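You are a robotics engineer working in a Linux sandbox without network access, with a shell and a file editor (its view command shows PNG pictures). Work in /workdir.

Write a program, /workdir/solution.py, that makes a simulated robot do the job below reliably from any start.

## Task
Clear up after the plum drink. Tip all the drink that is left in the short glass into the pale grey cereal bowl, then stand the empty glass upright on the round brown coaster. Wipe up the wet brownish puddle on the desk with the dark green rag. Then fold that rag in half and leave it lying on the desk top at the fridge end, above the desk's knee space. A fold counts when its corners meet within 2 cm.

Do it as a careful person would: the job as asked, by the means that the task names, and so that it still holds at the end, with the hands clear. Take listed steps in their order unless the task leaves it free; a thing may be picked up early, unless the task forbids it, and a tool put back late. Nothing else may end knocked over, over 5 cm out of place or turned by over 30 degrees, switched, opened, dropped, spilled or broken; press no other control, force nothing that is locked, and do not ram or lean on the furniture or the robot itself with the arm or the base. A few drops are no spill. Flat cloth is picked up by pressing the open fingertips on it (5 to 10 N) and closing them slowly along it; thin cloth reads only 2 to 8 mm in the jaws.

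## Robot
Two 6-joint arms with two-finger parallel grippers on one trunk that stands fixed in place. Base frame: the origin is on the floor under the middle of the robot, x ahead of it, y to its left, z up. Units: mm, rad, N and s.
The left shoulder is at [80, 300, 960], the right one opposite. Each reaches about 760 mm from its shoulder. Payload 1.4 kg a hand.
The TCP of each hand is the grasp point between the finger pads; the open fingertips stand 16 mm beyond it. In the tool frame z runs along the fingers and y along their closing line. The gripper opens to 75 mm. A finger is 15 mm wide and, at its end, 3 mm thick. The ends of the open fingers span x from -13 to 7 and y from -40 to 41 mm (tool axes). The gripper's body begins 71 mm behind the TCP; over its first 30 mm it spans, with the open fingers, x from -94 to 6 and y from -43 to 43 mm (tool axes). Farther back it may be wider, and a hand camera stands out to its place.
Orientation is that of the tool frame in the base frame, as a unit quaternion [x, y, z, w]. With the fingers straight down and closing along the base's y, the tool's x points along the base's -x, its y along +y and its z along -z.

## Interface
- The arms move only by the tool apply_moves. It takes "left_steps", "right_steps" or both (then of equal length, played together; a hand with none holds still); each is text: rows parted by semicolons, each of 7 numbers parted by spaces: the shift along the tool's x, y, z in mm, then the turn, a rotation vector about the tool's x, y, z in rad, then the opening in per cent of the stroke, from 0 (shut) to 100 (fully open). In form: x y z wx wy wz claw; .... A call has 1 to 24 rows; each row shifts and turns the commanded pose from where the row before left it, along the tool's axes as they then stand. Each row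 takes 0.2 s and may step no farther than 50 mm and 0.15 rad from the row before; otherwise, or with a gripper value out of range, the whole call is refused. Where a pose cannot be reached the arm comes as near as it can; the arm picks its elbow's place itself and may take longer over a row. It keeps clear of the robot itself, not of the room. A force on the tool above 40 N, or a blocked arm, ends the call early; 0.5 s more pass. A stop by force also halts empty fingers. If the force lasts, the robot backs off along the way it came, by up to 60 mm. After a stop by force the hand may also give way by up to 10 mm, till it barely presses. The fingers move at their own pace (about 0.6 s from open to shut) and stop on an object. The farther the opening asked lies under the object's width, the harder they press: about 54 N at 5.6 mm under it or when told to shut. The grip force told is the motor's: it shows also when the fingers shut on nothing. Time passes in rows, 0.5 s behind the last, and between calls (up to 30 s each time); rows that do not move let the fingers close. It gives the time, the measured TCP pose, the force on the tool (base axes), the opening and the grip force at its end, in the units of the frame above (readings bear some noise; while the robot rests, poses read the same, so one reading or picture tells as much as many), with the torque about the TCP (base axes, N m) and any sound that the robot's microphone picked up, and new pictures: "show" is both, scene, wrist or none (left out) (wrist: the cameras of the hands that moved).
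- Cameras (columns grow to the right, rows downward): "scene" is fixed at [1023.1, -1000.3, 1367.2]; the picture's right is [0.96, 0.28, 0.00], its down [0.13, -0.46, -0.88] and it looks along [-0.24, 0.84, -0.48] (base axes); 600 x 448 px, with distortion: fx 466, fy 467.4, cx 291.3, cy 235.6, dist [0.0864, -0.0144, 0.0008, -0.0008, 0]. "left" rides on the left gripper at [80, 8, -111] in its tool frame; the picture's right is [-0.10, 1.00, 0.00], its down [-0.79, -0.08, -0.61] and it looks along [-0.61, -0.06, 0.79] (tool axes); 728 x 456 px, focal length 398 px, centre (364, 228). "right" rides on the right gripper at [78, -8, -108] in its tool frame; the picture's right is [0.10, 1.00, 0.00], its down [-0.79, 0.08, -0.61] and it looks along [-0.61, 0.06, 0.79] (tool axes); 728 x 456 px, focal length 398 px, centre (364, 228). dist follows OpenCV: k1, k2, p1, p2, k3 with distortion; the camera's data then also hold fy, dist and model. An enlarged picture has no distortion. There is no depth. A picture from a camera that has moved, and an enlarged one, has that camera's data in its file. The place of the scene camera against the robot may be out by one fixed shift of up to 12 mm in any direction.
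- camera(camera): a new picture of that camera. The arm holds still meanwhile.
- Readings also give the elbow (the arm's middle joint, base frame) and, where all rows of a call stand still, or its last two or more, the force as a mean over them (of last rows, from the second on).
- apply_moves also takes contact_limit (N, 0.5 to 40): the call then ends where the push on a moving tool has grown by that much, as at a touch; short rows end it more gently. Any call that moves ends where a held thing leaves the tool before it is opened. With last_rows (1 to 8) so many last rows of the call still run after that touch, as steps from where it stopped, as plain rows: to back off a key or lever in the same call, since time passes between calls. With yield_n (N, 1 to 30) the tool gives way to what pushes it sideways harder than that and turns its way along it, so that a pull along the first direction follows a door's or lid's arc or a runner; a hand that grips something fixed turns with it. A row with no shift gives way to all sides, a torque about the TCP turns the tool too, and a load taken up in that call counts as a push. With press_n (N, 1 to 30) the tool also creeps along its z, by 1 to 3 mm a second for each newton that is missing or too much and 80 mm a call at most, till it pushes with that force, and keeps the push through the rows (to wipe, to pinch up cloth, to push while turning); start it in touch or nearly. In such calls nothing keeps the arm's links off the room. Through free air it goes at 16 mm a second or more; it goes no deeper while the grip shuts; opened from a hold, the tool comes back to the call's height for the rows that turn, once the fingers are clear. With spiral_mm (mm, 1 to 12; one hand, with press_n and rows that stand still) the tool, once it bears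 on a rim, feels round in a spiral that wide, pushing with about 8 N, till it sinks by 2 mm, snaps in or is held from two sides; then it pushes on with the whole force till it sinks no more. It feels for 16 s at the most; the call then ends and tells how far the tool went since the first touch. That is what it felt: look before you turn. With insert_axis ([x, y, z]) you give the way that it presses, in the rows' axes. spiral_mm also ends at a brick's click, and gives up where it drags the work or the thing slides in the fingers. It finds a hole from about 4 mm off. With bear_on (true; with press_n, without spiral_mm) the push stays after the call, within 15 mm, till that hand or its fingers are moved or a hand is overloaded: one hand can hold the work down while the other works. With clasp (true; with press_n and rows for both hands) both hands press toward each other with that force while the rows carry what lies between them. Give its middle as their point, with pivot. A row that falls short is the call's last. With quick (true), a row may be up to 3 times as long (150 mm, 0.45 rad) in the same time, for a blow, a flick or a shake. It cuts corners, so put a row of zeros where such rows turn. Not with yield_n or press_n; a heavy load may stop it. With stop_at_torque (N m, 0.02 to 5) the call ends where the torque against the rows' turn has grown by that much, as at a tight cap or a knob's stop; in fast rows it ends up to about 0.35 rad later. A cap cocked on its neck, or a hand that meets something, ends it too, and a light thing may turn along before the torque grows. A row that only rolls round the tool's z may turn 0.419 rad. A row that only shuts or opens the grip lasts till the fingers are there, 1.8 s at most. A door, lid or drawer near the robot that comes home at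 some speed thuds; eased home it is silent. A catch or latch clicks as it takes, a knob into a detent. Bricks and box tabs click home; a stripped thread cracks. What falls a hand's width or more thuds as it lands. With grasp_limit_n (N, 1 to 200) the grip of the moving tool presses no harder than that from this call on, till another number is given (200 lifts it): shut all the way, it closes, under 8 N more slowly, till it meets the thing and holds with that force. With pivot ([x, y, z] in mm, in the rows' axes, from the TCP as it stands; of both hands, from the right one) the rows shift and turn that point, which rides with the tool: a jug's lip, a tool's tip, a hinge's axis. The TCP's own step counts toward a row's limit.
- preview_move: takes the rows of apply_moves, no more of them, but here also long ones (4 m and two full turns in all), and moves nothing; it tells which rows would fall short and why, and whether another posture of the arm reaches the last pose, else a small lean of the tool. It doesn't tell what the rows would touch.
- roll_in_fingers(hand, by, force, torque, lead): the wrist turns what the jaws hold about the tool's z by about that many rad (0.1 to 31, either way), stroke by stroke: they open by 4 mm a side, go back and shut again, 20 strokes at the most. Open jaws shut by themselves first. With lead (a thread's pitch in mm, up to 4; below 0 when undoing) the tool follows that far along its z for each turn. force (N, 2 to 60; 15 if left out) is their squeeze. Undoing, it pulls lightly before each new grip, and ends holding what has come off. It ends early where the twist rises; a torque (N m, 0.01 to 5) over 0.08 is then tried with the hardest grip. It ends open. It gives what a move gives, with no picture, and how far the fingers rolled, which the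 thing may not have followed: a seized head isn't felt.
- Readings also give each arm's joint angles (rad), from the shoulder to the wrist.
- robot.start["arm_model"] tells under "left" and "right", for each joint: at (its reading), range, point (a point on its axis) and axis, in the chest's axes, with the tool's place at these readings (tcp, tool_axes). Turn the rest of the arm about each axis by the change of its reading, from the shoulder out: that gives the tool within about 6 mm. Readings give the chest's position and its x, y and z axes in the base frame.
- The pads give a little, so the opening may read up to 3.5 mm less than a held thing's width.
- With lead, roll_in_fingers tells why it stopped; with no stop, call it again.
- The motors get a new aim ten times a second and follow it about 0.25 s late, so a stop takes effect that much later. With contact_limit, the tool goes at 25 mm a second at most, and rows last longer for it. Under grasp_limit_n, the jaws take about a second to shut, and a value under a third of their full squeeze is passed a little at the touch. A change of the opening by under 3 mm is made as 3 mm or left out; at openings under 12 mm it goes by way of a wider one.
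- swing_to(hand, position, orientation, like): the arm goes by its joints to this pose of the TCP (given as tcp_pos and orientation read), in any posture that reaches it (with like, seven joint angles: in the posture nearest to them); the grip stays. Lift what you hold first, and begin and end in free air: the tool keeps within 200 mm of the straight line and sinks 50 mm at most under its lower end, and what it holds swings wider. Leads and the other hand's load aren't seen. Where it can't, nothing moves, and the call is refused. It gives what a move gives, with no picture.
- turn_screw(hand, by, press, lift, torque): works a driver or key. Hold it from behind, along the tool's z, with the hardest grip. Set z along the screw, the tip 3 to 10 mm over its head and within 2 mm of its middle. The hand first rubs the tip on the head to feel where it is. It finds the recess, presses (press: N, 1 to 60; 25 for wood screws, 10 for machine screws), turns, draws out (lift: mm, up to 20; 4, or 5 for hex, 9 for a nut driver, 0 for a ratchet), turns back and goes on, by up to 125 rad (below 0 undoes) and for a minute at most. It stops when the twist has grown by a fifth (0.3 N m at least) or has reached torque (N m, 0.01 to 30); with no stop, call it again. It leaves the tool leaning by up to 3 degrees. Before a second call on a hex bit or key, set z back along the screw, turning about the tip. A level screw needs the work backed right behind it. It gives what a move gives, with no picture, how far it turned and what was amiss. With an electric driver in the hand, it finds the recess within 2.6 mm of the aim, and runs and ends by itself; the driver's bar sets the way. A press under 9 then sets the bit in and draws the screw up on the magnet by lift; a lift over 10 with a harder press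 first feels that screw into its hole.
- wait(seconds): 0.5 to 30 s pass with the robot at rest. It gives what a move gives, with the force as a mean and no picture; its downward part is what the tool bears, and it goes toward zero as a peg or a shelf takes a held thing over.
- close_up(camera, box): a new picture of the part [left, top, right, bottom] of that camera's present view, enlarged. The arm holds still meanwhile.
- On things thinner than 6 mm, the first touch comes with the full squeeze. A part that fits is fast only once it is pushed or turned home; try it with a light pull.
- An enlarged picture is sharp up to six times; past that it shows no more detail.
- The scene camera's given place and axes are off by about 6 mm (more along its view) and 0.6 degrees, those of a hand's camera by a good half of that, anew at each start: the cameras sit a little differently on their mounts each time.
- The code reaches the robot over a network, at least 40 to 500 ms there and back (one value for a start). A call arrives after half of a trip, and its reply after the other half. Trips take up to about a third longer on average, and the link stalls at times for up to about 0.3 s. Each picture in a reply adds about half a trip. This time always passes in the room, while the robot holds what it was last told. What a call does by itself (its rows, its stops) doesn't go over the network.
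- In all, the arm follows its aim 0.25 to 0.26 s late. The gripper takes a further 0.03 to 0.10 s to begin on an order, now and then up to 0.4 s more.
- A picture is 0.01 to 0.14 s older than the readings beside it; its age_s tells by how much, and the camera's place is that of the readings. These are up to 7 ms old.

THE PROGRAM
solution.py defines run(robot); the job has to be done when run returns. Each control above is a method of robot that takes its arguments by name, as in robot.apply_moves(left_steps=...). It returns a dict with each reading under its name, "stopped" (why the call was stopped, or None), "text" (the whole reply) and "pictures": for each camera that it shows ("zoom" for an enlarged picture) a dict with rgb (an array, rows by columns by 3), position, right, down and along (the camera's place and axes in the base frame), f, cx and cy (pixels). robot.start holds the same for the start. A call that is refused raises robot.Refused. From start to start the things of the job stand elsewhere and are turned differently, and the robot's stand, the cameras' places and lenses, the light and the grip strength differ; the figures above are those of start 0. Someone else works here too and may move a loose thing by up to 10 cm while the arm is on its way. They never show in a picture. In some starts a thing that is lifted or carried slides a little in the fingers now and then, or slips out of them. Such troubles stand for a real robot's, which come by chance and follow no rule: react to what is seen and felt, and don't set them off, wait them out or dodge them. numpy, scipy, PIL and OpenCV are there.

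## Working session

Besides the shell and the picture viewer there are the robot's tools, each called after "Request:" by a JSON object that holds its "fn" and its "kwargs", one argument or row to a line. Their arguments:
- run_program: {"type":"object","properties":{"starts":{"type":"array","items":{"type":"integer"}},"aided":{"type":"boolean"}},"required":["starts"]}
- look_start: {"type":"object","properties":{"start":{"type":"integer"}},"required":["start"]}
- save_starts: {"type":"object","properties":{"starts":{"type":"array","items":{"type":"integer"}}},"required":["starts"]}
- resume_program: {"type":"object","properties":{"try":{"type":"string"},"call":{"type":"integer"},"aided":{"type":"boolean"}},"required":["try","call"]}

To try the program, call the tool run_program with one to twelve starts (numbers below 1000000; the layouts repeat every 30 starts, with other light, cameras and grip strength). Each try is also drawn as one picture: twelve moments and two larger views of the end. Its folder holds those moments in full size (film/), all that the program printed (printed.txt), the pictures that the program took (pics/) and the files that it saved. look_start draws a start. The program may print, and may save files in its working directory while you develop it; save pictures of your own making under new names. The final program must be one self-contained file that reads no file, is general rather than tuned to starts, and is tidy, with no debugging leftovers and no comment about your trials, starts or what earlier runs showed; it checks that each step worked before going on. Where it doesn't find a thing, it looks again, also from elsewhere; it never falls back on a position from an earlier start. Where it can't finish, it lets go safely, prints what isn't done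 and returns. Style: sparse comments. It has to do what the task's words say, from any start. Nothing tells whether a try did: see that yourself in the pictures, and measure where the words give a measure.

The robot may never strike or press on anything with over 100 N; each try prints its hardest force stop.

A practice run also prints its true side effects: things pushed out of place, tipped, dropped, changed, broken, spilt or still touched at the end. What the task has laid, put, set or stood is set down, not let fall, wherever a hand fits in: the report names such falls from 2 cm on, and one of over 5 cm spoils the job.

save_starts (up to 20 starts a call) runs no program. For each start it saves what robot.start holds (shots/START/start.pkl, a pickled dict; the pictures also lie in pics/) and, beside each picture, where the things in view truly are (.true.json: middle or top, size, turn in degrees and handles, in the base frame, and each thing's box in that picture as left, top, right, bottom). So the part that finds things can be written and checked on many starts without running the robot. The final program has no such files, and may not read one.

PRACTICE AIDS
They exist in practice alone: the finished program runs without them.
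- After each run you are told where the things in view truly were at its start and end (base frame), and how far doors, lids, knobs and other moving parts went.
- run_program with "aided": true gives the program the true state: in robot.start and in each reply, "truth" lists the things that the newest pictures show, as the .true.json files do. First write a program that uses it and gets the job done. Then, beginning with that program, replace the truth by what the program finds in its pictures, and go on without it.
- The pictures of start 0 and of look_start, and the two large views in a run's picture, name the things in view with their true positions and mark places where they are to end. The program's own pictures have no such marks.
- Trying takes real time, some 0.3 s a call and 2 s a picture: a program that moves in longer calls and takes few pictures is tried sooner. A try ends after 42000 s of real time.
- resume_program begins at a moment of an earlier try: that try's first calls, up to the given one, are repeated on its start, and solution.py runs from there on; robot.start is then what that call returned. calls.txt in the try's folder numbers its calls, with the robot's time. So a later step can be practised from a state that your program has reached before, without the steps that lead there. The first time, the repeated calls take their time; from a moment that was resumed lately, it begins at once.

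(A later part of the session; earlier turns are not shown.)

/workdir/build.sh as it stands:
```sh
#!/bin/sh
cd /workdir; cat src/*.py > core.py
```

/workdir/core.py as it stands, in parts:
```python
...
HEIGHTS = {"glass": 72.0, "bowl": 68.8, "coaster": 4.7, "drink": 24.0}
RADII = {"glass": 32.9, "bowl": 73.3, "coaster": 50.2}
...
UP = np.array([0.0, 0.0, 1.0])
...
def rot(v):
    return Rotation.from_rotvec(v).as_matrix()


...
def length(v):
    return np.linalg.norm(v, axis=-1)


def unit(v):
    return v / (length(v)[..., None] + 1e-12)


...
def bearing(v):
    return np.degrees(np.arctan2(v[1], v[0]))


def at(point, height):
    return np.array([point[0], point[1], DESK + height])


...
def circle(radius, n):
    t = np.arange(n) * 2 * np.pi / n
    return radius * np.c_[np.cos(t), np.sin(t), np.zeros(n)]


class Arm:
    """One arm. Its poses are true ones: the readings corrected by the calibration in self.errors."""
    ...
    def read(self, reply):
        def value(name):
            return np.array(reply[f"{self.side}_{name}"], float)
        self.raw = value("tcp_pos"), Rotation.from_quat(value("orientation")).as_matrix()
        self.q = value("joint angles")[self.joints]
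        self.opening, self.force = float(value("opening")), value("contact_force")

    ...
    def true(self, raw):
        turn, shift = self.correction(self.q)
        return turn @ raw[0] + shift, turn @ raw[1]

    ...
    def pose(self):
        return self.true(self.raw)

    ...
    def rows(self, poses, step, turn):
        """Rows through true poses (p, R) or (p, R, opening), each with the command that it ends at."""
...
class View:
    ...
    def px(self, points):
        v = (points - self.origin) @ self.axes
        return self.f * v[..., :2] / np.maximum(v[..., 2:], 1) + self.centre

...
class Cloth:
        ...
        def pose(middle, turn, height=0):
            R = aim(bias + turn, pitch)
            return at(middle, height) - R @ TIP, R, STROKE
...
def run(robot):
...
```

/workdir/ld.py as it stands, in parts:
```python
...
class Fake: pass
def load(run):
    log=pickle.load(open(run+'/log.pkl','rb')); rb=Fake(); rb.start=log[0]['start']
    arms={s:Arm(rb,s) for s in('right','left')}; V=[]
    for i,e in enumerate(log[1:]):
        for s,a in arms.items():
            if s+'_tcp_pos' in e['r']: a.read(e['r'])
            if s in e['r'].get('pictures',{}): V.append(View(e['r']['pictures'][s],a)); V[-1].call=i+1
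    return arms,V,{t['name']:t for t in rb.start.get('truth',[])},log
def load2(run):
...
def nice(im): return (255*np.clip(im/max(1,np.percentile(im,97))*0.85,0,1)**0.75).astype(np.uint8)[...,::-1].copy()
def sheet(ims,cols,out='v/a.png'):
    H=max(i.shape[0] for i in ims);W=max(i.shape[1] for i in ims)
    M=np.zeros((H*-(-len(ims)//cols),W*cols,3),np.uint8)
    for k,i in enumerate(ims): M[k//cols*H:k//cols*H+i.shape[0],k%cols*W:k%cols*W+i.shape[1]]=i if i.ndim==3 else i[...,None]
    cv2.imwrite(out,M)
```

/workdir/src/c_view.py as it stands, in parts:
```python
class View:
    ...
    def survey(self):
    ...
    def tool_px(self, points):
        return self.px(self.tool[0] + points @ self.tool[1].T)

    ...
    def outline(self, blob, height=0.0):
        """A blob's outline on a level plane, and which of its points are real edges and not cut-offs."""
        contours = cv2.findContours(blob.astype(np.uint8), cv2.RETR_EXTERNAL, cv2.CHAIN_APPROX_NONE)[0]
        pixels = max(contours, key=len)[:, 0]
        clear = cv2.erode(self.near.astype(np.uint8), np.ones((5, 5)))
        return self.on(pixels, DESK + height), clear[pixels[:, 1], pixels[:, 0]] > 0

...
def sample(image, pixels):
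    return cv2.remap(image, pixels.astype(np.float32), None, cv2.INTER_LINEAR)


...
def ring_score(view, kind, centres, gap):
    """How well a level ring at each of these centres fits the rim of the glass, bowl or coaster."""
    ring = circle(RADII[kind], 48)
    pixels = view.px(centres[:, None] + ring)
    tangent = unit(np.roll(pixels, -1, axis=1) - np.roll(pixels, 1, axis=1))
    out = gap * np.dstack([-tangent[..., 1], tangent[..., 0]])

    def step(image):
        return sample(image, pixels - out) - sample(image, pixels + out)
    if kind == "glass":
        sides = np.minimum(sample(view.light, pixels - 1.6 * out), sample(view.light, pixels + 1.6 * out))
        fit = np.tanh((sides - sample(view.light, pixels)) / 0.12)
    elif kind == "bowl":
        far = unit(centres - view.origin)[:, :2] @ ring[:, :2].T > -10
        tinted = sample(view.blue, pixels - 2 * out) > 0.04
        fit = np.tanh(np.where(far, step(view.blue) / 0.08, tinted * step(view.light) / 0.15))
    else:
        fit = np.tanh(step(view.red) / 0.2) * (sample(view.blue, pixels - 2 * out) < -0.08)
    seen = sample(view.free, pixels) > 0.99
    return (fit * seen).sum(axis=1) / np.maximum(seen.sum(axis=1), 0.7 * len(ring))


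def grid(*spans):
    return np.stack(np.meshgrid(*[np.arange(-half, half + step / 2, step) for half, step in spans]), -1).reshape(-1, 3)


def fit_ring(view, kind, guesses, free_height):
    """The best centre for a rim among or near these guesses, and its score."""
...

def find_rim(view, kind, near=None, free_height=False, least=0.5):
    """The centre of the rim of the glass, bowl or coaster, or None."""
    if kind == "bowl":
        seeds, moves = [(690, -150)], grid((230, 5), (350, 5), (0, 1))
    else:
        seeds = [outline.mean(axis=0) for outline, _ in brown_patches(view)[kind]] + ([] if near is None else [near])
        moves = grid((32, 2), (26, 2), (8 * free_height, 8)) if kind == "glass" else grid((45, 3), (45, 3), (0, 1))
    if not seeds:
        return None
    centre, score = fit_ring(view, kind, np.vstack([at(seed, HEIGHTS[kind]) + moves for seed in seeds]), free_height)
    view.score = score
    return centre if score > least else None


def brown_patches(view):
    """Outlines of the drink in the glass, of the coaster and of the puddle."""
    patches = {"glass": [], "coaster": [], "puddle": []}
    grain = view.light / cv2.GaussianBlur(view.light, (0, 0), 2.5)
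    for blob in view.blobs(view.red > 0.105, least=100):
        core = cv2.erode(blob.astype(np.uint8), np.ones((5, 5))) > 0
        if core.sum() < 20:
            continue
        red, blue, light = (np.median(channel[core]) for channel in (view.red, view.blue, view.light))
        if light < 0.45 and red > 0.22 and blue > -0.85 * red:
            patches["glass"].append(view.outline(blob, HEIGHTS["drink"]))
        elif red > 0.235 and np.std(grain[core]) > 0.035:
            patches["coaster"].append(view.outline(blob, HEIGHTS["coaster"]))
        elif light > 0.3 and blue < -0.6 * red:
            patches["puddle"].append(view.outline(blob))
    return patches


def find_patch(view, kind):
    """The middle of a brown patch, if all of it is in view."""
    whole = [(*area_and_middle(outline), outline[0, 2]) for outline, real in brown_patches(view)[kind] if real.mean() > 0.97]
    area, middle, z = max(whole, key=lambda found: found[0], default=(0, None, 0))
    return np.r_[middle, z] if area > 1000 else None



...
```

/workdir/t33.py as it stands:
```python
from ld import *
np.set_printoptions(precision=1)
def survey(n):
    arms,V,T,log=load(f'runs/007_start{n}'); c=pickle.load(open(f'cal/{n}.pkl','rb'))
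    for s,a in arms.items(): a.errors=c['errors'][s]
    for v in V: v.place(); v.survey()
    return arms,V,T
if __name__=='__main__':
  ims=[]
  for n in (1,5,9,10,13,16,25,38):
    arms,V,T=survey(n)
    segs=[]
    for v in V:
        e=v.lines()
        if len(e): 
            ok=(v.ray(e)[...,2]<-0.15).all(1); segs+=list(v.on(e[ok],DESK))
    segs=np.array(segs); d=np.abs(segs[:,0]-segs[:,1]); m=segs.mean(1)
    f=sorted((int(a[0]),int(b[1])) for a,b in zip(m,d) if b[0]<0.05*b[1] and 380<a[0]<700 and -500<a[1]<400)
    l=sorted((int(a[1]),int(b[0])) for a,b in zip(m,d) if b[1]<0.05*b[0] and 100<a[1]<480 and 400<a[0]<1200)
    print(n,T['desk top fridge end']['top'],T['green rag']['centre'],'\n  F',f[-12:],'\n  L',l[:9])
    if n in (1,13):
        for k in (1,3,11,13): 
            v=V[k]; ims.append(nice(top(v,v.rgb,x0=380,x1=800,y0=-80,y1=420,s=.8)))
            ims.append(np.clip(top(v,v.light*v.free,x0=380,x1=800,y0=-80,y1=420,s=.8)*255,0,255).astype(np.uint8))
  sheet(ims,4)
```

```bash
cd /workdir; cat >> ld.py <<'E'
def pics(run,calls,side=None,scale=.6):
    arms,V,log=load2(run); out=[]
    for v in V:
        if v.call in calls and side in(None,v.arm.side):
            im=cv2.resize(nice(v.rgb)[::-1,::-1],None,fx=scale,fy=scale); cv2.putText(im,f'{run[-7:]} {v.call}',(4,14),0,.5,(0,0,255),1); out.append(im)
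    return out
def calls(run,a,b):
    log=pickle.load(open(run+'/log.pkl','rb'))
    for i in range(a,b+1):
        e=log[i]; r=e['r']
        if e['call']!='apply_moves': print(i,e['call'],e['kw']); continue
        for s in('right','left'):
            if s+'_steps' in e['kw']:
                R=Rotation.from_quat(r[s+'_orientation']).as_matrix()
                print(i,s[0],len(e['kw'][s+'_steps'].split(';')),'t',r['time'],r[s+'_tcp_pos'],'h/p',round(bearing(R[:,2])),round(np.degrees(np.arcsin(-R[2,2]))),'F',r[s+'_contact_force'],'o',r[s+'_opening'],r[s+'_grasp_force'],(r['stopped'] or '')[:40],[ (k,r[k]) for k in r if 'sound' in k])
E
python3 - <<'E'
from ld import *
sheet(pics('runs/019_start2',(33,40,46,54))+pics('runs/019_start7',(40,54,64,77,87,91))+pics('runs/019_start10',(37,39)),4)
calls('runs/019_start2',31,48); calls('runs/019_start7',54,62);calls('runs/019_start7',68,76)
E
```

```text
31 r 2 t 52.5 [782.5, -197.6, 826.1] h/p 9 26 F [0.6, -0.8, 1.5] o 67.1 57.1  []
32 l 11 t 55.3 [490.5, 87.6, 998.8] h/p -30 64 F [-1.0, 1.5, 0.1] o 75.0 0.1  []
33 camera {'camera': 'left'}
34 r 11 t 58.4 [711.7, -207.4, 911.3] h/p 9 32 F [14.8, 2.5, -3.4] o 67.1 56.4  []
35 r 24 t 64.0 [720.7, -55.8, 896.8] h/p 24 33 F [-2.7, -1.2, 0.1] o 66.2 52.5  []
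36 r 1 t 64.8 [720.7, -55.8, 896.8] h/p 24 33 F [-3.4, -1.1, -0.3] o 66.2 53.0  []
37 r 4 t 66.2 [724.5, -58.0, 898.6] h/p 23 32 F [-3.3, -1.5, -1.9] o 66.2 52.4  []
38 r 3 t 67.4 [728.1, -57.6, 902.9] h/p 23 31 F [1.5, 1.1, -3.0] o 66.2 52.4  []
39 r 3 t 68.6 [730.4, -57.4, 917.8] h/p 23 30 F [4.9, 2.4, -4.2] o 66.2 51.9  []
40 camera {'camera': 'left'}
41 r 10 t 71.5 [656.8, -58.8, 946.8] h/p 23 26 F [8.4, 4.5, -2.7] o 66.2 52.8  []
42 l 6 t 73.3 [490.3, 87.1, 998.5] h/p -30 64 F [1.3, 0.3, 1.0] o 75.0 0.1  []
43 camera {'camera': 'left'}
44 r 16 t 77.5 [729.9, -59.4, 936.4] h/p 22 28 F [-2.3, -1.0, -1.6] o 66.2 52.2  []
45 r 4 t 78.9 [729.4, -58.1, 918.2] h/p 23 30 F [-5.1, -2.0, -1.8] o 66.2 52.6  []
46 camera {'camera': 'left'}
47 r 10 t 81.8 [654.7, -58.4, 930.0] h/p 23 28 F [8.0, 2.9, -4.9] o 66.2 52.4  []
48 l 6 t 83.7 [489.7, 87.2, 996.4] h/p -30 64 F [3.3, -1.2, 1.6] o 75.0 0.1  []
54 camera {'camera': 'left'}
55 r 6 t 113.4 [487.9, -343.6, 861.5] h/p -3 25 F [0.0, 0.1, 0.7] o 66.3 43.0  []
56 r 3 t 114.8 [484.1, -343.5, 859.9] h/p -3 24 F [1.9, 0.0, -5.7] o 66.3 43.0  []
57 r 2 t 116.0 [478.9, -343.5, 860.0] h/p -3 25 F [2.0, -0.6, -3.1] o 66.3 42.5  []
58 r 2 t 117.2 [478.6, -343.7, 859.9] h/p -3 25 F [-0.2, 0.5, -2.5] o 66.3 42.9  []
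59 r 6 t 119.2 [486.6, -345.6, 856.9] h/p -3 23 F [-1.8, 0.1, 4.2] o 66.3 43.0  []
60 r 2 t 120.6 [483.8, -345.8, 849.3] h/p -3 24 F [-0.3, 0.3, 1.1] o 75.0 0.1  []
61 r 10 t 123.4 [455.9, -341.2, 911.1] h/p -3 25 F [2.7, 0.4, -2.2] o 75.0 0.1  []
62 l 14 t 127.1 [425.5, 252.9, 1010.4] h/p -8 71 F [-3.3, 0.2, -1.0] o 75.0 0.1  []
68 r 10 t 136.8 [431.9, -338.4, 864.9] h/p -3 25 F [0.8, 0.0, 2.7] o 75.0 0.1  []
69 r 4 t 138.4 [427.9, -336.7, 843.9] h/p -3 26 F [-0.2, -1.2, 2.3] o 75.0 0.0  []
70 r 2 t 139.6 [428.2, -335.3, 843.7] h/p -3 26 F [0.1, -1.3, 0.1] o 75.0 0.1  []
71 r 9 t 142.2 [494.0, -341.7, 844.9] h/p -3 26 F [-4.1, 0.2, 0.8] o 75.0 0.1  []
72 r 2 t 144.1 [495.2, -342.3, 845.1] h/p -3 26 F [-3.0, 0.1, 1.6] o 67.3 49.5  []
73 l 19 t 148.8 [347.8, -133.5, 988.9] h/p -56 58 F [-2.0, 3.8, -1.5] o 75.0 0.1  []
74 camera {'camera': 'left'}
75 r 10 t 151.5 [491.2, -341.5, 912.4] h/p -3 27 F [0.1, 0.3, 0.4] o 0.0 38.9 stopped in row 5 (right hand): the held  []
76 r 4 t 153.1 [477.7, -341.9, 906.5] h/p -3 26 F [3.9, 1.3, -0.7] o 0.0 38.9  []
```

View /workdir/v/a.png

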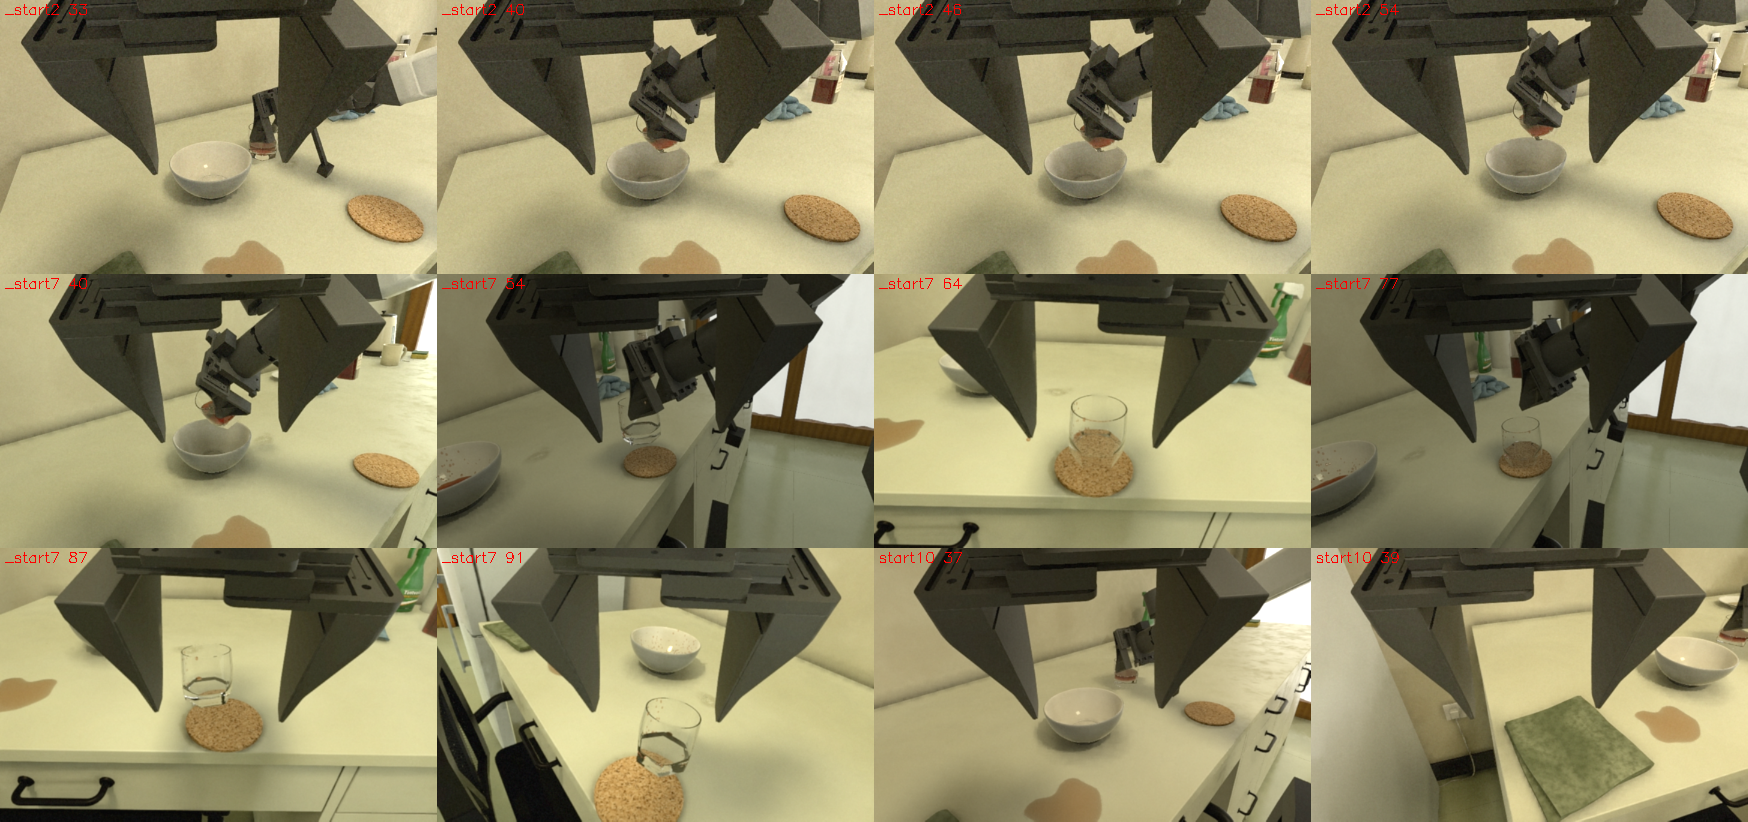

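```bash
cd /workdir; cat > t37.py <<'E'
from ld import *
np.set_printoptions(precision=1)
def inhand(run):
    log=pickle.load(open(run+'/log.pkl','rb')); rb=Fake(); rb.start=log[0]['start']; a=Arm(rb,'right'); a.errors=log[0]['errors']['right']
    first=None
    for i,e in enumerate(log[1:],1):
        r=e['r']
        if 'right_tcp_pos' in r: a.read(r)
        for t in r.get('truth') or []:
            if t['name']=='short glass' and 55<a.opening<73:
                p,R=a.pose; v=R.T@(np.array(t['centre'])-p)
                if first is None: first,R0=v,R
                print('  ',i,e['kw'].get('camera'),'shift(world at grasp)',R0@(v-first),'tilt',t['tilt'],'hand tilt',round(np.degrees(np.arccos((R@R0.T@UP)[2]))),'open',a.opening)
if __name__=='__main__':
  ims=[]
  for n,c in((0,44),(2,58),(7,50)):
    print(n); inhand(f'runs/019_start{n}')
    arms,V,log=load2(f'runs/019_start{n}'); v=[v for v in V if v.call==c][0]; u,w=v.tool_px(np.zeros((1,3)))[0].astype(int)
    for im in (nice(v.rgb),np.clip(v.light/cv2.GaussianBlur(v.light,(0,0),3)*600-450,0,255).astype(np.uint8)):
        ims.append(cv2.resize(im[:w+130,u-160:u+160][::-1,::-1],None,fx=1.3,fy=1.3))
  sheet(ims[::2]+ims[1::2],3)
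E
python3 t37.py; python3 -c "
import pickle
log=pickle.load(open('runs/019_start7/log.pkl','rb')); print([ (i,bool(e['r'].get('truth'))) for i,e in enumerate(log[30:44],30)]); print(log[75]['r']['text'][:900]); print(log[75]['kw'])"
```

```text
0
[(30, True), (31, True), (32, True), (33, True), (34, True), (35, True), (36, True), (37, True), (38, True), (39, True), (40, True), (41, True), (42, True), (43, True)]
time: 151.5
left_tcp_pos: [348.2, -133.2, 989.2]
left_orientation: [0.415, 0.868, -0.138, 0.235]
left_contact_force: [0.4, -1.4, 1.1]
left_wrist_torque: [0.0, 0.0, -0.02]
left_opening: 75.0
left_grasp_force: 0.0
left_joint angles: [0.977, 0.672, 0.0, 0.939, 0.977, 1.573, 0.087]
left_elbow: [162.8, 146.9, 1167.0]
right_tcp_pos: [491.2, -341.5, 912.4]
right_orientation: [0.051, 0.85, 0.006, 0.524]
right_contact_force: [0.1, 0.3, 0.4]
right_wrist_torque: [0.01, 0.02, 0.01]
right_opening: 0.0
right_grasp_force: 38.9
right_joint angles: [-0.126, 0.099, 0.0, 2.414, -0.473, 1.503, 0.035]
right_elbow: [105.9, -306.0, 1223.0]
right joints allow a turn about the tool's z of: [1.92, -2.094]
chest position: [0.1, -0.0, 960.0]
chest axes: [[1.0, 0.0, 0.0], [0.0, 1.0, 0.0], [0.0, 0.0, 1.0]]
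stopped in row 5 (right hand): the held thing left the tool; the commanded pose is now the measured one
{'right_steps': '-16.6520 1.1597 -8.0190 0.0000 -0.0000 -0.0001 0.0000;-16.6523 1.1586 -8.0186 0.0000 -0.0000 -0.0001 0.0000;-16.6526 1.1574 -8.0181 0.0000 -0.0000 -0.0001 0.0000;-16.6529 1.1563 -8.0176 0.0000 -0.0000 -0.0001 0.0000;-4.7084 1.0074 -13.2229 0.0001 -0.0002 -0.0015 0.0000;-4.7127 0.9987 -13.2221 0.0001 -0.0002 -0.0015 0.0000;13.4624 -0.9179 6.4617 -0.0000 0.0000 -0.0000 0.0000;13.4624 -0.9179 6.4617 -0.0000 0.0000 -0.0000 0.0000;0 0 0 0 0 0 0.0000;0 0 0 0 0 0 0.0000'}/workdir/t37.py:13: RuntimeWarning: invalid value encountered in arccos
  print('  ',i,e['kw'].get('camera'),'shift(world at grasp)',R0@(v-first),'tilt',t['tilt'],'hand tilt',round(np.degrees(np.arccos((R@R0.T@UP)[2]))),'open',a.opening)
Traceback (most recent call last):
  File "/workdir/t37.py", line 17, in <module>
    print(n); inhand(f'runs/019_start{n}')
              ~~~~~~^^^^^^^^^^^^^^^^^^^^^^
  File "/workdir/t37.py", line 13, in inhand
    print('  ',i,e['kw'].get('camera'),'shift(world at grasp)',R0@(v-first),'tilt',t['tilt'],'hand tilt',round(np.degrees(np.arccos((R@R0.T@UP)[2]))),'open',a.opening)
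                                                                                                         ~~~~~^^^^^^^^^^^^^^^^^^^^^^^^^^^^^^^^^^^^^^^
ValueError: cannot convert float NaN to integer
```

View /workdir/v/a.png

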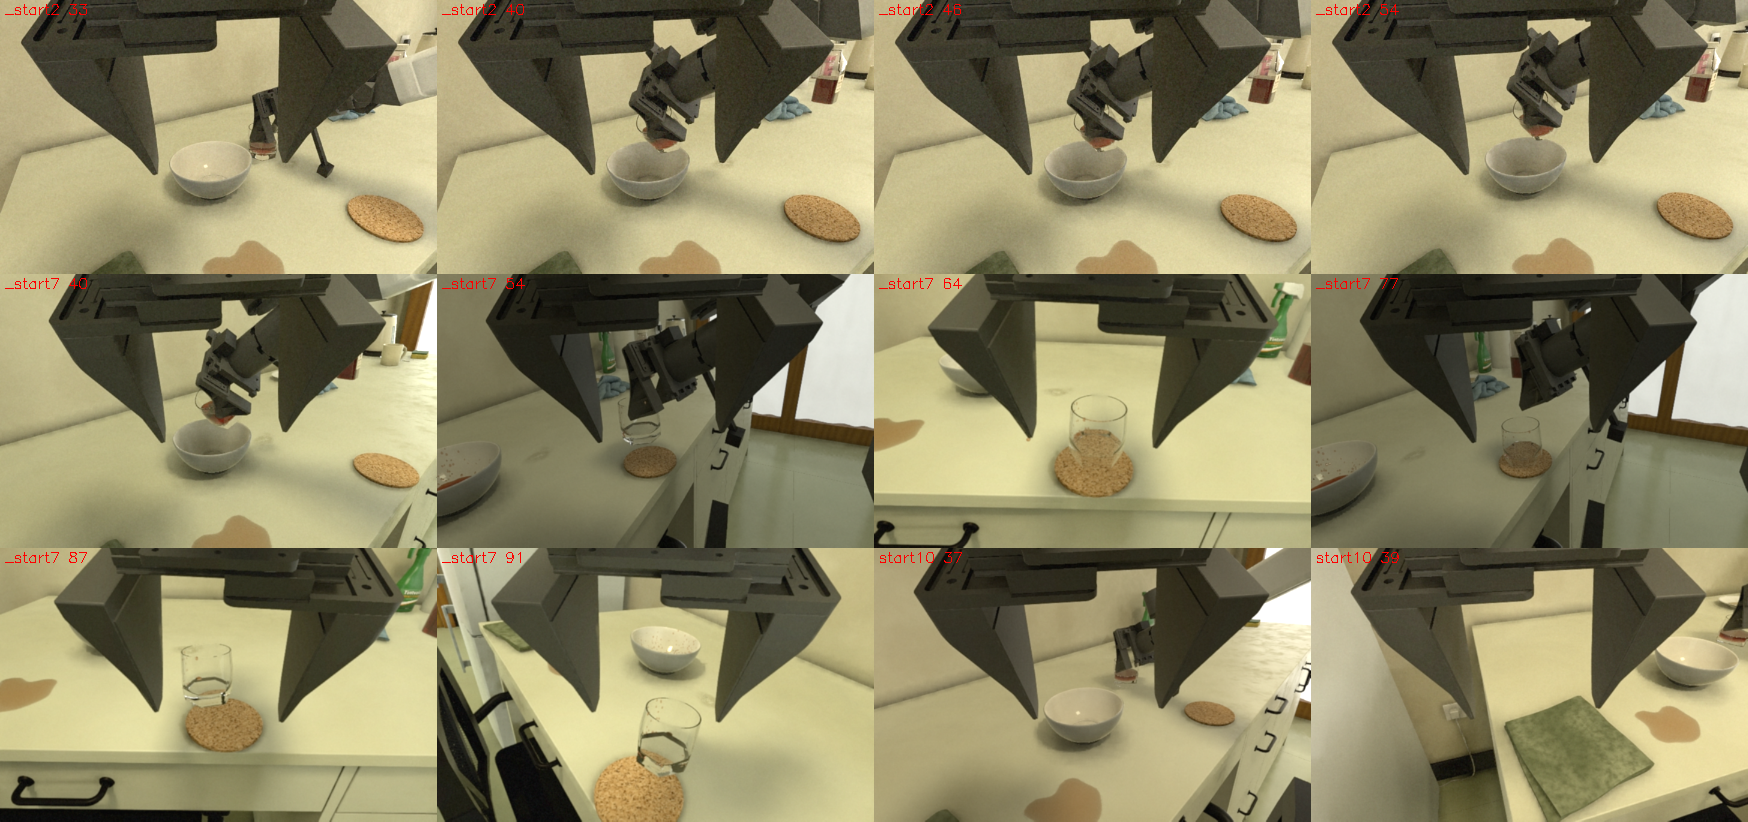

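```bash
cd /workdir; sed -i 's/np.arccos((R@R0.T@UP)\[2\])/np.arccos(min(1,(R@R0.T@UP)[2]))/' t37.py; python3 t37.py | awk '{printf "%s | ", $0; if (NR%2==0) print ""}' | sed 's/shift(world at grasp)//g; s/None//g' | cut -c1-200
```

```text
0 |    31   [0. 0. 0.] tilt 0 hand tilt 0 open 65.9 | 
   32   [-0.   0.   0.1] tilt 0 hand tilt 0 open 65.9 |    33 left  [-0.   0.   0.1] tilt 0 hand tilt 0 open 65.9 | 
   34   [ 0.6 -0.3 -1.2] tilt 5 hand tilt 5 open 65.8 |    35   [3.8 7.  4.9] tilt 34 hand tilt 35 open 65.8 | 
   36   [3.9 7.2 4.6] tilt 34 hand tilt 35 open 65.8 |    37   [4.3 7.2 3.5] tilt 35 hand tilt 35 open 65.8 | 
   38   [3.9 6.6 3.4] tilt 35 hand tilt 35 open 65.8 |    39   [4.4 5.8 3.2] tilt 35 hand tilt 35 open 65.8 | 
   40 left  [4.4 5.8 3.2] tilt 35 hand tilt 35 open 65.8 |    41   [ 5.4 -3.8 10.1] tilt 111 hand tilt 111 open 65.8 | 
   42   [ 5.3 -4.  10. ] tilt 111 hand tilt 111 open 65.8 |    43   [1.7 1.  0.1] tilt 2 hand tilt 1 open 65.8 | 
   44 right  [1.7 1.  0.1] tilt 2 hand tilt 1 open 65.8 |    45   [1.9 0.8 0.1] tilt 2 hand tilt 1 open 65.8 | 
   46 left  [2.1 1.8 0.1] tilt 2 hand tilt 1 open 65.8 |    47   [1.6 2.3 3.6] tilt 4 hand tilt 3 open 65.8 | 
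   48 left  [1.6 2.3 3.6] tilt 4 hand tilt 3 open 65.8 |    49   [1.6 2.  3.8] tilt 4 hand tilt 3 open 65.8 | 
   50   [0.8 2.1 3.9] tilt 1 hand tilt 1 open 65.8 |    51   [1.2 2.2 3.7] tilt 1 hand tilt 0 open 65.8 | 
   52   [0.6 2.1 3.2] tilt 1 hand tilt 0 open 65.8 |    53   [0.7 2.3 3.2] tilt 0 hand tilt 1 open 65.8 | 
2 |    31   [0. 0. 0.] tilt 1 hand tilt 0 open 67.1 | 
   32   [ 0.   0.1 -0.2] tilt 1 hand tilt 0 open 67.1 |    33 left  [ 0.   0.1 -0.2] tilt 1 hand tilt 0 open 67.1 | 
   34   [ 3.9  0.1 -3.1] tilt 6 hand tilt 6 open 67.1 |    35   [  2.1  11.  -13.4] tilt 36 hand tilt 34 open 66.2 | 
   36   [  2.1  11.  -13.4] tilt 36 hand tilt 34 open 66.2 |    37   [  1.5  13.  -13.6] tilt 37 hand tilt 35 open 66.2 | 
   38   [  2.3  12.4 -13. ] tilt 37 hand tilt 35 open 66.2 |    39   [  1.6  12.8 -13.7] tilt 37 hand tilt 35 open 66.2 | 
   40 left  [  1.6  12.8 -13.7] tilt 37 hand tilt 35 open 66.2 |    41   [  3.1   4.7 -14.4] tilt 4 hand tilt 1 open 66.2 | 
   42   [  3.2   4.7 -14.2] tilt 4 hand tilt 1 open 66.2 |    43 left  [  3.2   4.7 -14.2] tilt 4 hand tilt 1 open 66.2 | 
   44   [  2.2  11.2 -13. ] tilt 36 hand tilt 35 open 66.2 |    45   [  1.7  10.6 -13.3] tilt 37 hand tilt 35 open 66.2 | 
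   46 left  [  1.7  10.6 -13.3] tilt 37 hand tilt 35 open 66.2 |    47   [  3.4   2.6 -15.7] tilt 6 hand tilt 2 open 66.2 | 
   48   [  3.5   3.6 -14.9] tilt 6 hand tilt 2 open 66.2 |    49 left  [  3.5   3.6 -14.9] tilt 6 hand tilt 2 open 66.2 | 
   50   [ -1.3  14.5 -18.1] tilt 37 hand tilt 35 open 66.2 |    51   [ -0.1  13.2 -13.8] tilt 37 hand tilt 35 open 66.2 | 
   52   [  0.   13.4 -14.1] tilt 37 hand tilt 35 open 66.2 |    53   [  1.1  11.  -13.5] tilt 37 hand tilt 35 open 66.2 | 
   54 left  [  1.1  11.  -13.5] tilt 37 hand tilt 35 open 66.2 |    55   [ 2.5  7.3 -6.1] tilt 113 hand tilt 111 open 66.2 | 
   56   [ 2.4  7.2 -6.2] tilt 113 hand tilt 111 open 66.2 |    57   [  3.2   4.5 -14.1] tilt 3 hand tilt 2 open 66.2 | 
   58 right  [  3.2   4.5 -14.1] tilt 3 hand tilt 2 open 66.2 |    59   [  3.3   4.4 -14.3] tilt 3 hand tilt 2 open 66.2 | 
   60 left  [  3.3   4.4 -14.3] tilt 3 hand tilt 2 open 66.2 |    61   [ 3.2  2.3 -9.1] tilt 1 hand tilt 3 open 66.2 | 
   62 left  [ 3.2  2.3 -9.1] tilt 1 hand tilt 3 open 66.2 |    63   [ 3.3  2.9 -9. ] tilt 1 hand tilt 3 open 66.2 | 
   64   [ 3.1  1.2 -9.9] tilt 3 hand tilt 1 open 66.2 |    65   [  2.9   0.9 -10.3] tilt 5 hand tilt 1 open 66.2 | 
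   66   [  3.3   0.7 -10. ] tilt 4 hand tilt 0 open 66.2 |    67   [ 4.2  1.1 -8.4] tilt 1 hand tilt 2 open 66.2 | 
7 |    31   [0. 0. 0.] tilt 0 hand tilt 0 open 67.7 | 
   32   [-0.1  0.1  0. ] tilt 0 hand tilt 0 open 67.7 |    33 left  [-0.1  0.1  0. ] tilt 0 hand tilt 0 open 67.7 | 
   34   [ 1.   0.9 -1.2] tilt 5 hand tilt 4 open 67.5 |    35   [ 5.1 -2.1 -5.3] tilt 35 hand tilt 32 open 67.1 | 
   36   [ 6.4 -2.  -4.2] tilt 38 hand tilt 34 open 67.0 |    37   [ 6.  -1.9 -5.3] tilt 38 hand tilt 35 open 67.0 | 
   38   [ 6.1 -1.1 -5.7] tilt 38 hand tilt 35 open 67.0 |    39   [ 5.6 -1.  -5.7] tilt 38 hand tilt 35 open 67.0 | 
   40 left  [ 5.6 -1.  -5.7] tilt 38 hand tilt 35 open 67.0 |    41   [ 3.4 -3.2 -9.9] tilt 7 hand tilt 1 open 67.0 | 
   42   [ 2.5 -3.2 -9.8] tilt 7 hand tilt 1 open 67.0 |    43 left  [ 2.5 -3.2 -9.8] tilt 7 hand tilt 1 open 67.0 | 
   44   [ 6.4 -1.3 -4.7] tilt 38 hand tilt 35 open 67.0 |    45   [ 5.5 -1.5 -5.2] tilt 38 hand tilt 35 open 67.0 | 
   46 left  [ 5.5 -1.5 -5.2] tilt 38 hand tilt 35 open 67.0 |    47   [  7.1  -8.6 -10.6] tilt 114 hand tilt 113 open 66.6 | 
   48   [ 6.4 -8.6 -9.9] tilt 114 hand tilt 113 open 66.6 |    49   [  4.2  -3.2 -17.1] tilt 6 hand tilt 1 open 66.3 | 
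   50 right  [  4.2  -3.2 -17.1] tilt 6 hand tilt 1 open 66.3 |    51   [  4.5  -2.3 -17.1] tilt 6 hand tilt 1 open 66.3 | 
   52 left  [  4.5  -2.3 -17.1] tilt 6 hand tilt 1 open 66.3 |    53   [  4.6   1.5 -15.8] tilt 4 hand tilt 1 open 66.3 | 
   54 left  [  4.6   1.5 -15.8] tilt 4 hand tilt 1 open 66.3 |    55   [  5.    2.4 -15.4] tilt 4 hand tilt 1 open 66.3 | 
   56   [  4.7   2.4 -15.8] tilt 4 hand tilt 2 open 66.3 |    57   [  5.6   0.8 -15.7] tilt 4 hand tilt 1 open 66.3 | 
   58   [  5.1   1.  -15.5] tilt 5 hand tilt 1 open 66.3 |    59   [  5.5   2.  -14.6] tilt 2 hand tilt 3 open 66.3 | 
   72   [-0.4  0.7 -2.6] tilt 0 hand tilt 0 open 67.3 |    73   [-0.5  0.7 -2.6] tilt 0 hand tilt 0 open 67.3 | 
   74 left  [-0.5  0.7 -2.6] tilt 0 hand tilt 0 open 67.3 | 
```

View /workdir/v/a.png

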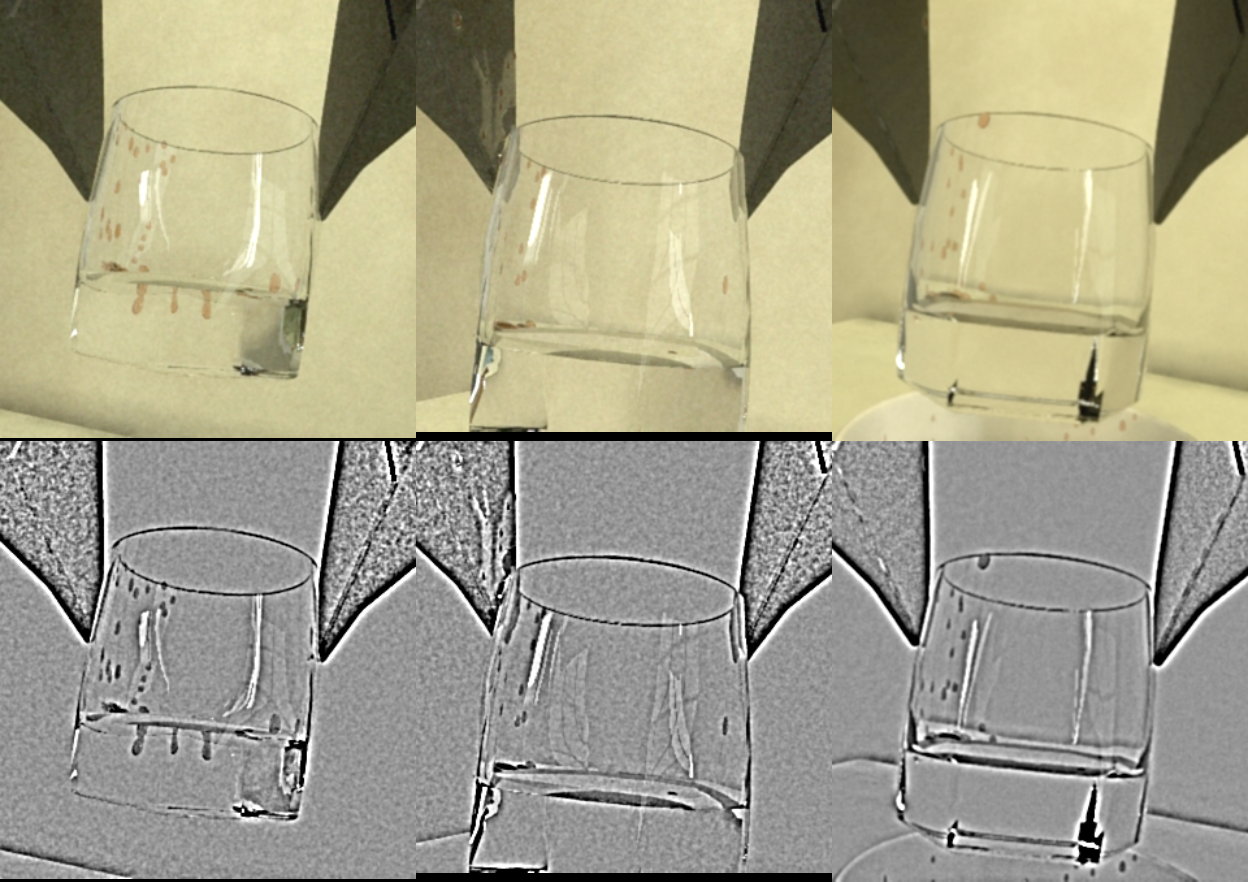

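```bash
cd /workdir; cat > t38.py <<'E'
from ld import *
import json
def layout(n):
    T={t['name']:np.array(t['centre']) for t in json.load(open(f'shots/{n}/pics/000_scene.true.json'))['things'] if 'centre' in t}
    return [T.get(k) for k in('short glass','cereal bowl','coaster')]
if __name__=='__main__':
  S=np.array([60,-300,0]); rows=[]
  for n in range(30):
    G,B,C=layout(n)
    if G is None or B is None or C is None: print(n,'hidden'); continue
    u=unit((G-S)*[1,1,0]); w=np.cross(UP,u)
    rows.append((int(length((G-S)[:2])),n,int(length((B-S)[:2])),'bowl',int((B-G)@u),int((B-G)@w),'coa',int((C-G)@u),int((C-G)@w),'c-b',int(length((C-B)[:2]))))
  for k,r in enumerate(sorted(rows)): print(*r,end='\n' if k%3==2 else '  |  ')
E
python3 t38.py
```

```text
581 7 681 bowl 77 175 coa -150 -43 c-b 316  |  592 18 708 bowl 67 257 coa -136 84 c-b 267  |  603 21 699 bowl 73 173 coa -159 14 c-b 282
606 29 683 bowl 29 248 coa -137 136 c-b 200  |  614 28 701 bowl 40 253 coa -129 60 c-b 256  |  624 14 731 bowl 73 220 coa -140 -15 c-b 317
627 15 706 bowl 34 245 coa -162 156 c-b 216  |  628 3 755 bowl 83 254 coa -150 115 c-b 271  |  631 9 663 bowl 8 175 coa -191 68 c-b 226
631 24 726 bowl 75 165 coa -127 -65 c-b 307  |  637 4 703 bowl 48 158 coa -177 -38 c-b 299  |  642 23 742 bowl 79 172 coa -180 15 c-b 303
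659 6 745 bowl 61 191 coa -151 0 c-b 285  |  662 1 727 bowl 46 162 coa -174 -68 c-b 320  |  672 13 724 bowl 30 176 coa -153 -35 c-b 280
672 16 740 bowl 38 207 coa -207 77 c-b 278  |  676 12 711 bowl 11 183 coa -194 -46 c-b 307  |  678 11 656 bowl -54 207 coa -163 -57 c-b 286
682 20 726 bowl 26 156 coa -210 7 c-b 280  |  687 19 700 bowl -19 211 coa -179 -34 c-b 292  |  695 5 677 bowl -51 211 coa -246 62 c-b 245
704 17 695 bowl -48 232 coa -245 42 c-b 273  |  706 22 739 bowl -4 232 coa -254 90 c-b 287  |  710 10 615 bowl -139 230 coa -243 -23 c-b 274
710 26 733 bowl -2 192 coa -197 22 c-b 259  |  729 2 720 bowl -29 173 coa -269 18 c-b 284  |  729 25 640 bowl -116 187 coa -237 -41 c-b 258
740 27 724 bowl -39 185 coa -250 -36 c-b 305  |  746 8 763 bowl -6 188 coa -246 17 c-b 294  |  759 0 730 bowl -51 178 coa -250 59 c-b 232
```

```bash
cd /workdir; cat > t39.py <<'E'
from ld import *
ims=[]
for n,cs in((10,(37,41)),(2,(40,49)),(7,(40,)),(0,(33,))):
    arms,V,log=load2(f'runs/019_start{n}')
    for v in V:
        if v.call in cs:
            B=np.array(v.T['cereal bowl']['centre']); u,w=v.px(B).astype(int)
            for im in (nice(v.rgb),np.clip(v.light*180,0,255).astype(np.uint8),np.clip(v.blue*600+100,0,255).astype(np.uint8),np.clip(v.red*900+100,0,255).astype(np.uint8)):
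                ims.append(cv2.resize(im[w-65:w+75,u-105:u+105][::-1,::-1],None,fx=1.05,fy=1.05))
sheet(ims,8)
E
python3 t39.py && echo ok
```

```text
ok
```

View /workdir/v/a.png

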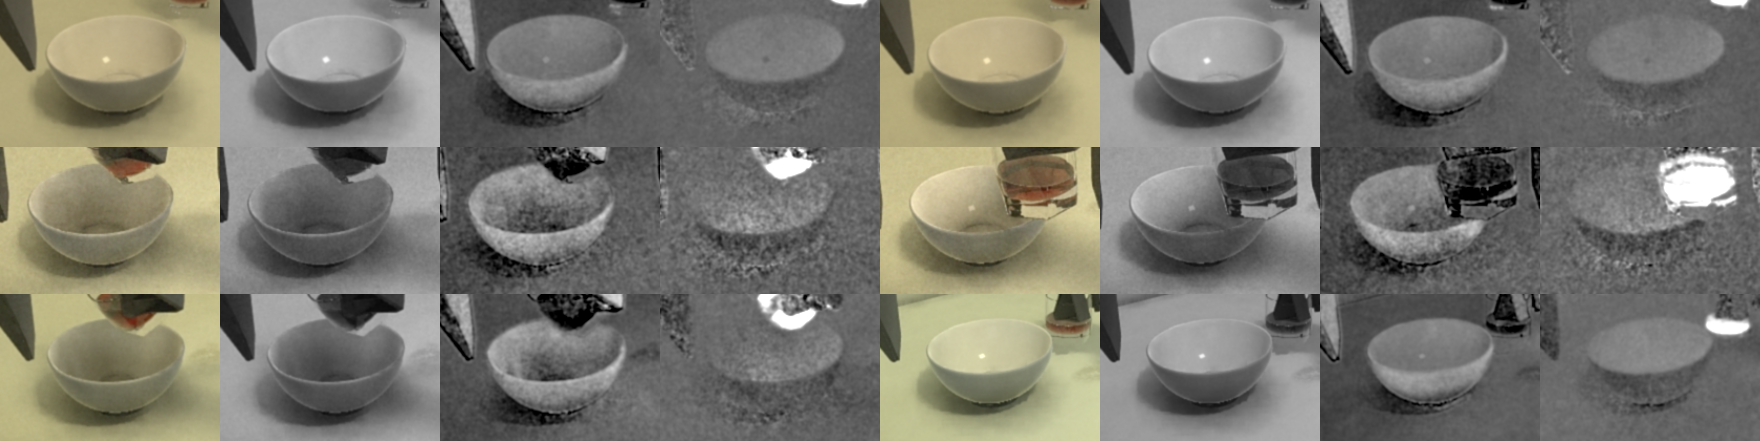

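```bash
cd /workdir; python3 - <<'E'
s=open('src/c_view.py').read()
s=s.replace('''        tinted = sample(view.blue, pixels - 2 * out) > 0.04
        fit = np.tanh(np.where(far, step(view.blue) / 0.08, tinted * step(view.light) / 0.15))
''','''        inside, outside = sample(view.blue, pixels - 1.5 * out), sample(view.blue, pixels + 2 * out)
        pale = (np.maximum(inside, outside * ~far) > 0.025) & (sample(view.red, pixels - 2 * out) > -0.02)
        fit = pale * np.tanh(step(view.red) / 0.06 + np.where(far, step(view.blue) / 0.1, step(view.light) / 0.2))
''')
a=s.index("def find_rim"); b=s.index("def brown_patches")
s=s[:a]+'''def find_rim(view, kind, near=None, free_height=False, least=0.5):
    """The centre of the rim of the glass, bowl or coaster, or None. It looks ever farther from where it is expected."""
    close, wide = {"glass": (grid((32, 2), (26, 2), (8 * free_height, 8)), grid((130, 2.5), (130, 2), (0, 1))),
                   "coaster": (grid((45, 3), (45, 3), (0, 1)), grid((130, 4), (130, 4), (0, 1))),
                   "bowl": (grid((30, 3), (30, 3), (0, 1)), grid((140, 5), (140, 5), (0, 1)))}[kind]
    if kind == "bowl":
        searches = [([(700, -120)], grid((180, 5), (280, 5), (0, 1)))]
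    else:
        searches = [([outline.mean(axis=0) for outline, _ in brown_patches(view)[kind]], close)]
    if near is not None:
        searches = [([near], close), ([near], wide), *searches]
    best = None, least
    view.score = 0
    for seeds, moves in searches:
        if seeds and best[1] < 0.6:
            found = fit_ring(view, kind, np.vstack([at(seed, HEIGHTS[kind]) + moves for seed in seeds]), free_height)
            view.score = max(view.score, found[1])
            best = max(best, found, key=lambda fit: fit[1] * (fit[0] is None or near is None or 1 - length(at(fit[0], 0) - at(near, 0)) / 600))
    return best[0]


def find_seat(view, mouth, axis):
    """The middle of the held glass's rim and its axis in the tool's frame, near those expected, or None."""
    dark = cv2.GaussianBlur(view.light, (0, 0), 4) / view.light - 1
    ahead, side = np.cross([0, 1, 0], axis), np.array([0.0, 1.0, 0.0])
    ring, tilt = circle(RADII["glass"], 40)[np.abs(np.arange(40) % 20 - 10) < 9], 0.0
    ring = circle(RADII["glass"], 40)
    ring = ring[np.abs(ring[:, 1]) < 0.93 * RADII["glass"]] @ np.array([ahead, side, axis])
    for blur, spans, tilts in ((1.6, ((16, 2), (4, 1), (28, 0.8)), np.arange(-15, 16, 3)), (0.7, ((3, 0.5), (1, 0.5), (1.5, 0.3)), np.arange(-3, 4))):
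        image, moves = np.tanh(cv2.GaussianBlur(dark, (0, 0), blur) * blur / 0.03), mouth + grid(*spans) @ np.array([ahead, side, axis])
        tilts = tilt + tilts
        scores = np.array([sample(image, view.tool_px(moves[:, None] + ring @ rot(side * np.radians(tilt)).T)).mean(axis=1) for tilt in tilts])
        k, j = np.unravel_index(scores.argmax(), scores.shape)
        mouth, tilt = moves[j], tilts[k]
    view.score = scores.max()
    return (mouth, rot(side * np.radians(tilt)) @ axis) if scores.max() > 0.4 else None


'''+s[b:]
s=s.replace('''    ring, tilt = circle(RADII["glass"], 40)[np.abs(np.arange(40) % 20 - 10) < 9], 0.0
    ring = circle(RADII["glass"], 40)
''','''    ring, tilt = circle(RADII["glass"], 40), 0.0
''')
open('src/c_view.py','w').write(s)
E
./build.sh; cat > t40.py <<'E'
from t33 import *
# bowl
for n in (1,5,10,13,38):
    arms,V,T=survey(n); B=np.array(T['cereal bowl']['centre']); out=[]
    for v in V:
        c=find_rim(v,'bowl',least=0); out.append(f'{v.score:.2f}/{length((c-B)[:2]):.0f}' if c is not None else '-')
    print(n,*out)
for n in (0,2,7,10):
    arms,V,log=load2(f'runs/019_start{n}'); out=[]
    for v in V[14:]:
        if v.arm.side=='left' and v.call<60:
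            B=np.array(v.T['cereal bowl']['centre']); t=time.time(); c=find_rim(v,'bowl',B+[20,-10,0],least=0); out.append(f'{v.call}:{v.score:.2f}{(c-B)[:2].round().astype(int)}')
    print(n,*out)
for n,c,m in((0,44,[-23.8,0,14.6]),(2,58,[-16.8,0,-.6]),(7,50,[-26.2,0,-2.8])):
    arms,V,log=load2(f'runs/019_start{n}'); v=[v for v in V if v.call==c][0]
    a=arms['right']; a.read(log[31]['r']); R=a.pose[1]; t=time.time()
    s=find_seat(v,np.array(m),R.T@UP); print(n,v.score,R@(s[0]-m),R@s[1]*57,time.time()-t)
for n in (1,25,38):
    arms,V,log=load2(f'runs/017_start{n}')
    for v in V:
        if v.arm.side=='right' and 55<v.opening<72 and abs(v.tool[1][2,1])<.1:
            p,R=v.tool; m=R.T@(np.array(v.T['short glass']['centre'])+36*UP-p); s=find_seat(v,m+[3,1,-2],R.T@UP); print(n,v.call,round(v.score,2),R@(s[0]-m),R@s[1]*57,v.T['short glass']['tilt'])
E
python3 t40.py
```

```text
1 0.46/3 0.17/130 0.80/2 0.74/1 0.78/1 0.78/2 0.68/1 0.09/73 0.80/2 0.68/7 0.77/3 0.79/5 0.80/1 0.33/5
5 0.56/2 0.46/3 0.77/1 0.66/4 0.85/2 0.79/8 0.82/1 0.06/172 0.85/2 0.53/10 0.81/1 0.39/4 0.79/1 0.34/4
10 0.68/1 0.76/2 0.80/2 0.63/7 0.80/1 0.47/10 0.56/1 0.39/20 0.79/2 0.44/13 0.68/2 0.55/5 0.76/2 0.50/4
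13 0.28/1 0.16/137 0.74/2 0.81/3 0.81/3 0.81/1 0.72/2 0.12/222 0.80/3 0.63/0 0.81/1 0.84/3 0.82/1 0.18/146
38 0.35/5 0.03/131 0.85/1 0.79/5 0.62/2 0.78/4 0.83/1 0.08/285 0.85/2 0.73/2 0.86/2 0.81/2 0.60/0 0.24/5
0 33:0.76[ 4 -7] 40:0.49[ 3 -4] 46:0.76[ 4 -4] 48:0.86[ 5 -5]
2 33:0.77[7 3] 40:0.53[7 5] 43:0.58[7 5] 46:0.50[7 5] 49:0.53[9 4] 54:0.54[8 4]
7 33:0.74[-8 -7] 40:0.49[-10  -4] 43:0.54[-8 -4] 46:0.49[-9 -4] 52:0.35[-6 -5] 54:0.59[-5 -6]
10 37:0.43[  4 -12] 39:0.72[-6 -9] 41:0.43[  4 -13] 43:0.54[  6 -12] 45:0.41[  1 -13] 47:0.56[  5 -10] 49:0.39[  3 -12] 51:0.13[ -30 -104] 53:0.37[ -3 -25] 55:0.43[ -2 -15] 57:0.63[ -2 -11] 59:0.43[  3 -12]
0 0.98944294 [-5.  -0.2  1.8] [-1. -0. 57.] 0.23551344871520996
2 0.944998 [ -4.   -0.1 -12.3] [ 3.   0.4 56.9] 0.24058794975280762
7 0.9057144 [ 11.    0.4 -15. ] [ 5.  -0.  56.8] 0.23399806022644043
1 14 0.87 [1.  1.6 1.3] [ 0.  0. 57.] 0
1 18 0.92 [2.9 2.3 1.6] [ 4.   0.3 56.9] 4
1 47 0.92 [5.1 1.2 0. ] [ 4.  -0.2 56.9] 4
1 53 0.9 [ 1.2  0.9 -0.8] [ 0. -0. 57.] 0
25 14 0.9 [2.  0.4 1.5] [ 0. -0. 57.] 0
25 18 0.93 [4.8 0.7 2.8] [ 5.  -0.3 56.8] 5
25 47 0.87 [ 7.9 -0.1  0.1] [ 4.9 -0.7 56.8] 4
25 53 0.93 [ 0.   0.5 -1.1] [ 0. -0. 57.] 0
38 15 0.95 [ 1.5 -1.   3.5] [-0.  0. 57.] 0
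38 19 0.97 [ 5.8 -0.5  5.5] [ 6.  -0.  56.7] 6
38 48 0.98 [2.4 0.1 1.6] [ 5.   0.2 56.8] 5
38 52 0.98 [ 0.  -1.   1.3] [ 1.  0. 57.] 1
```

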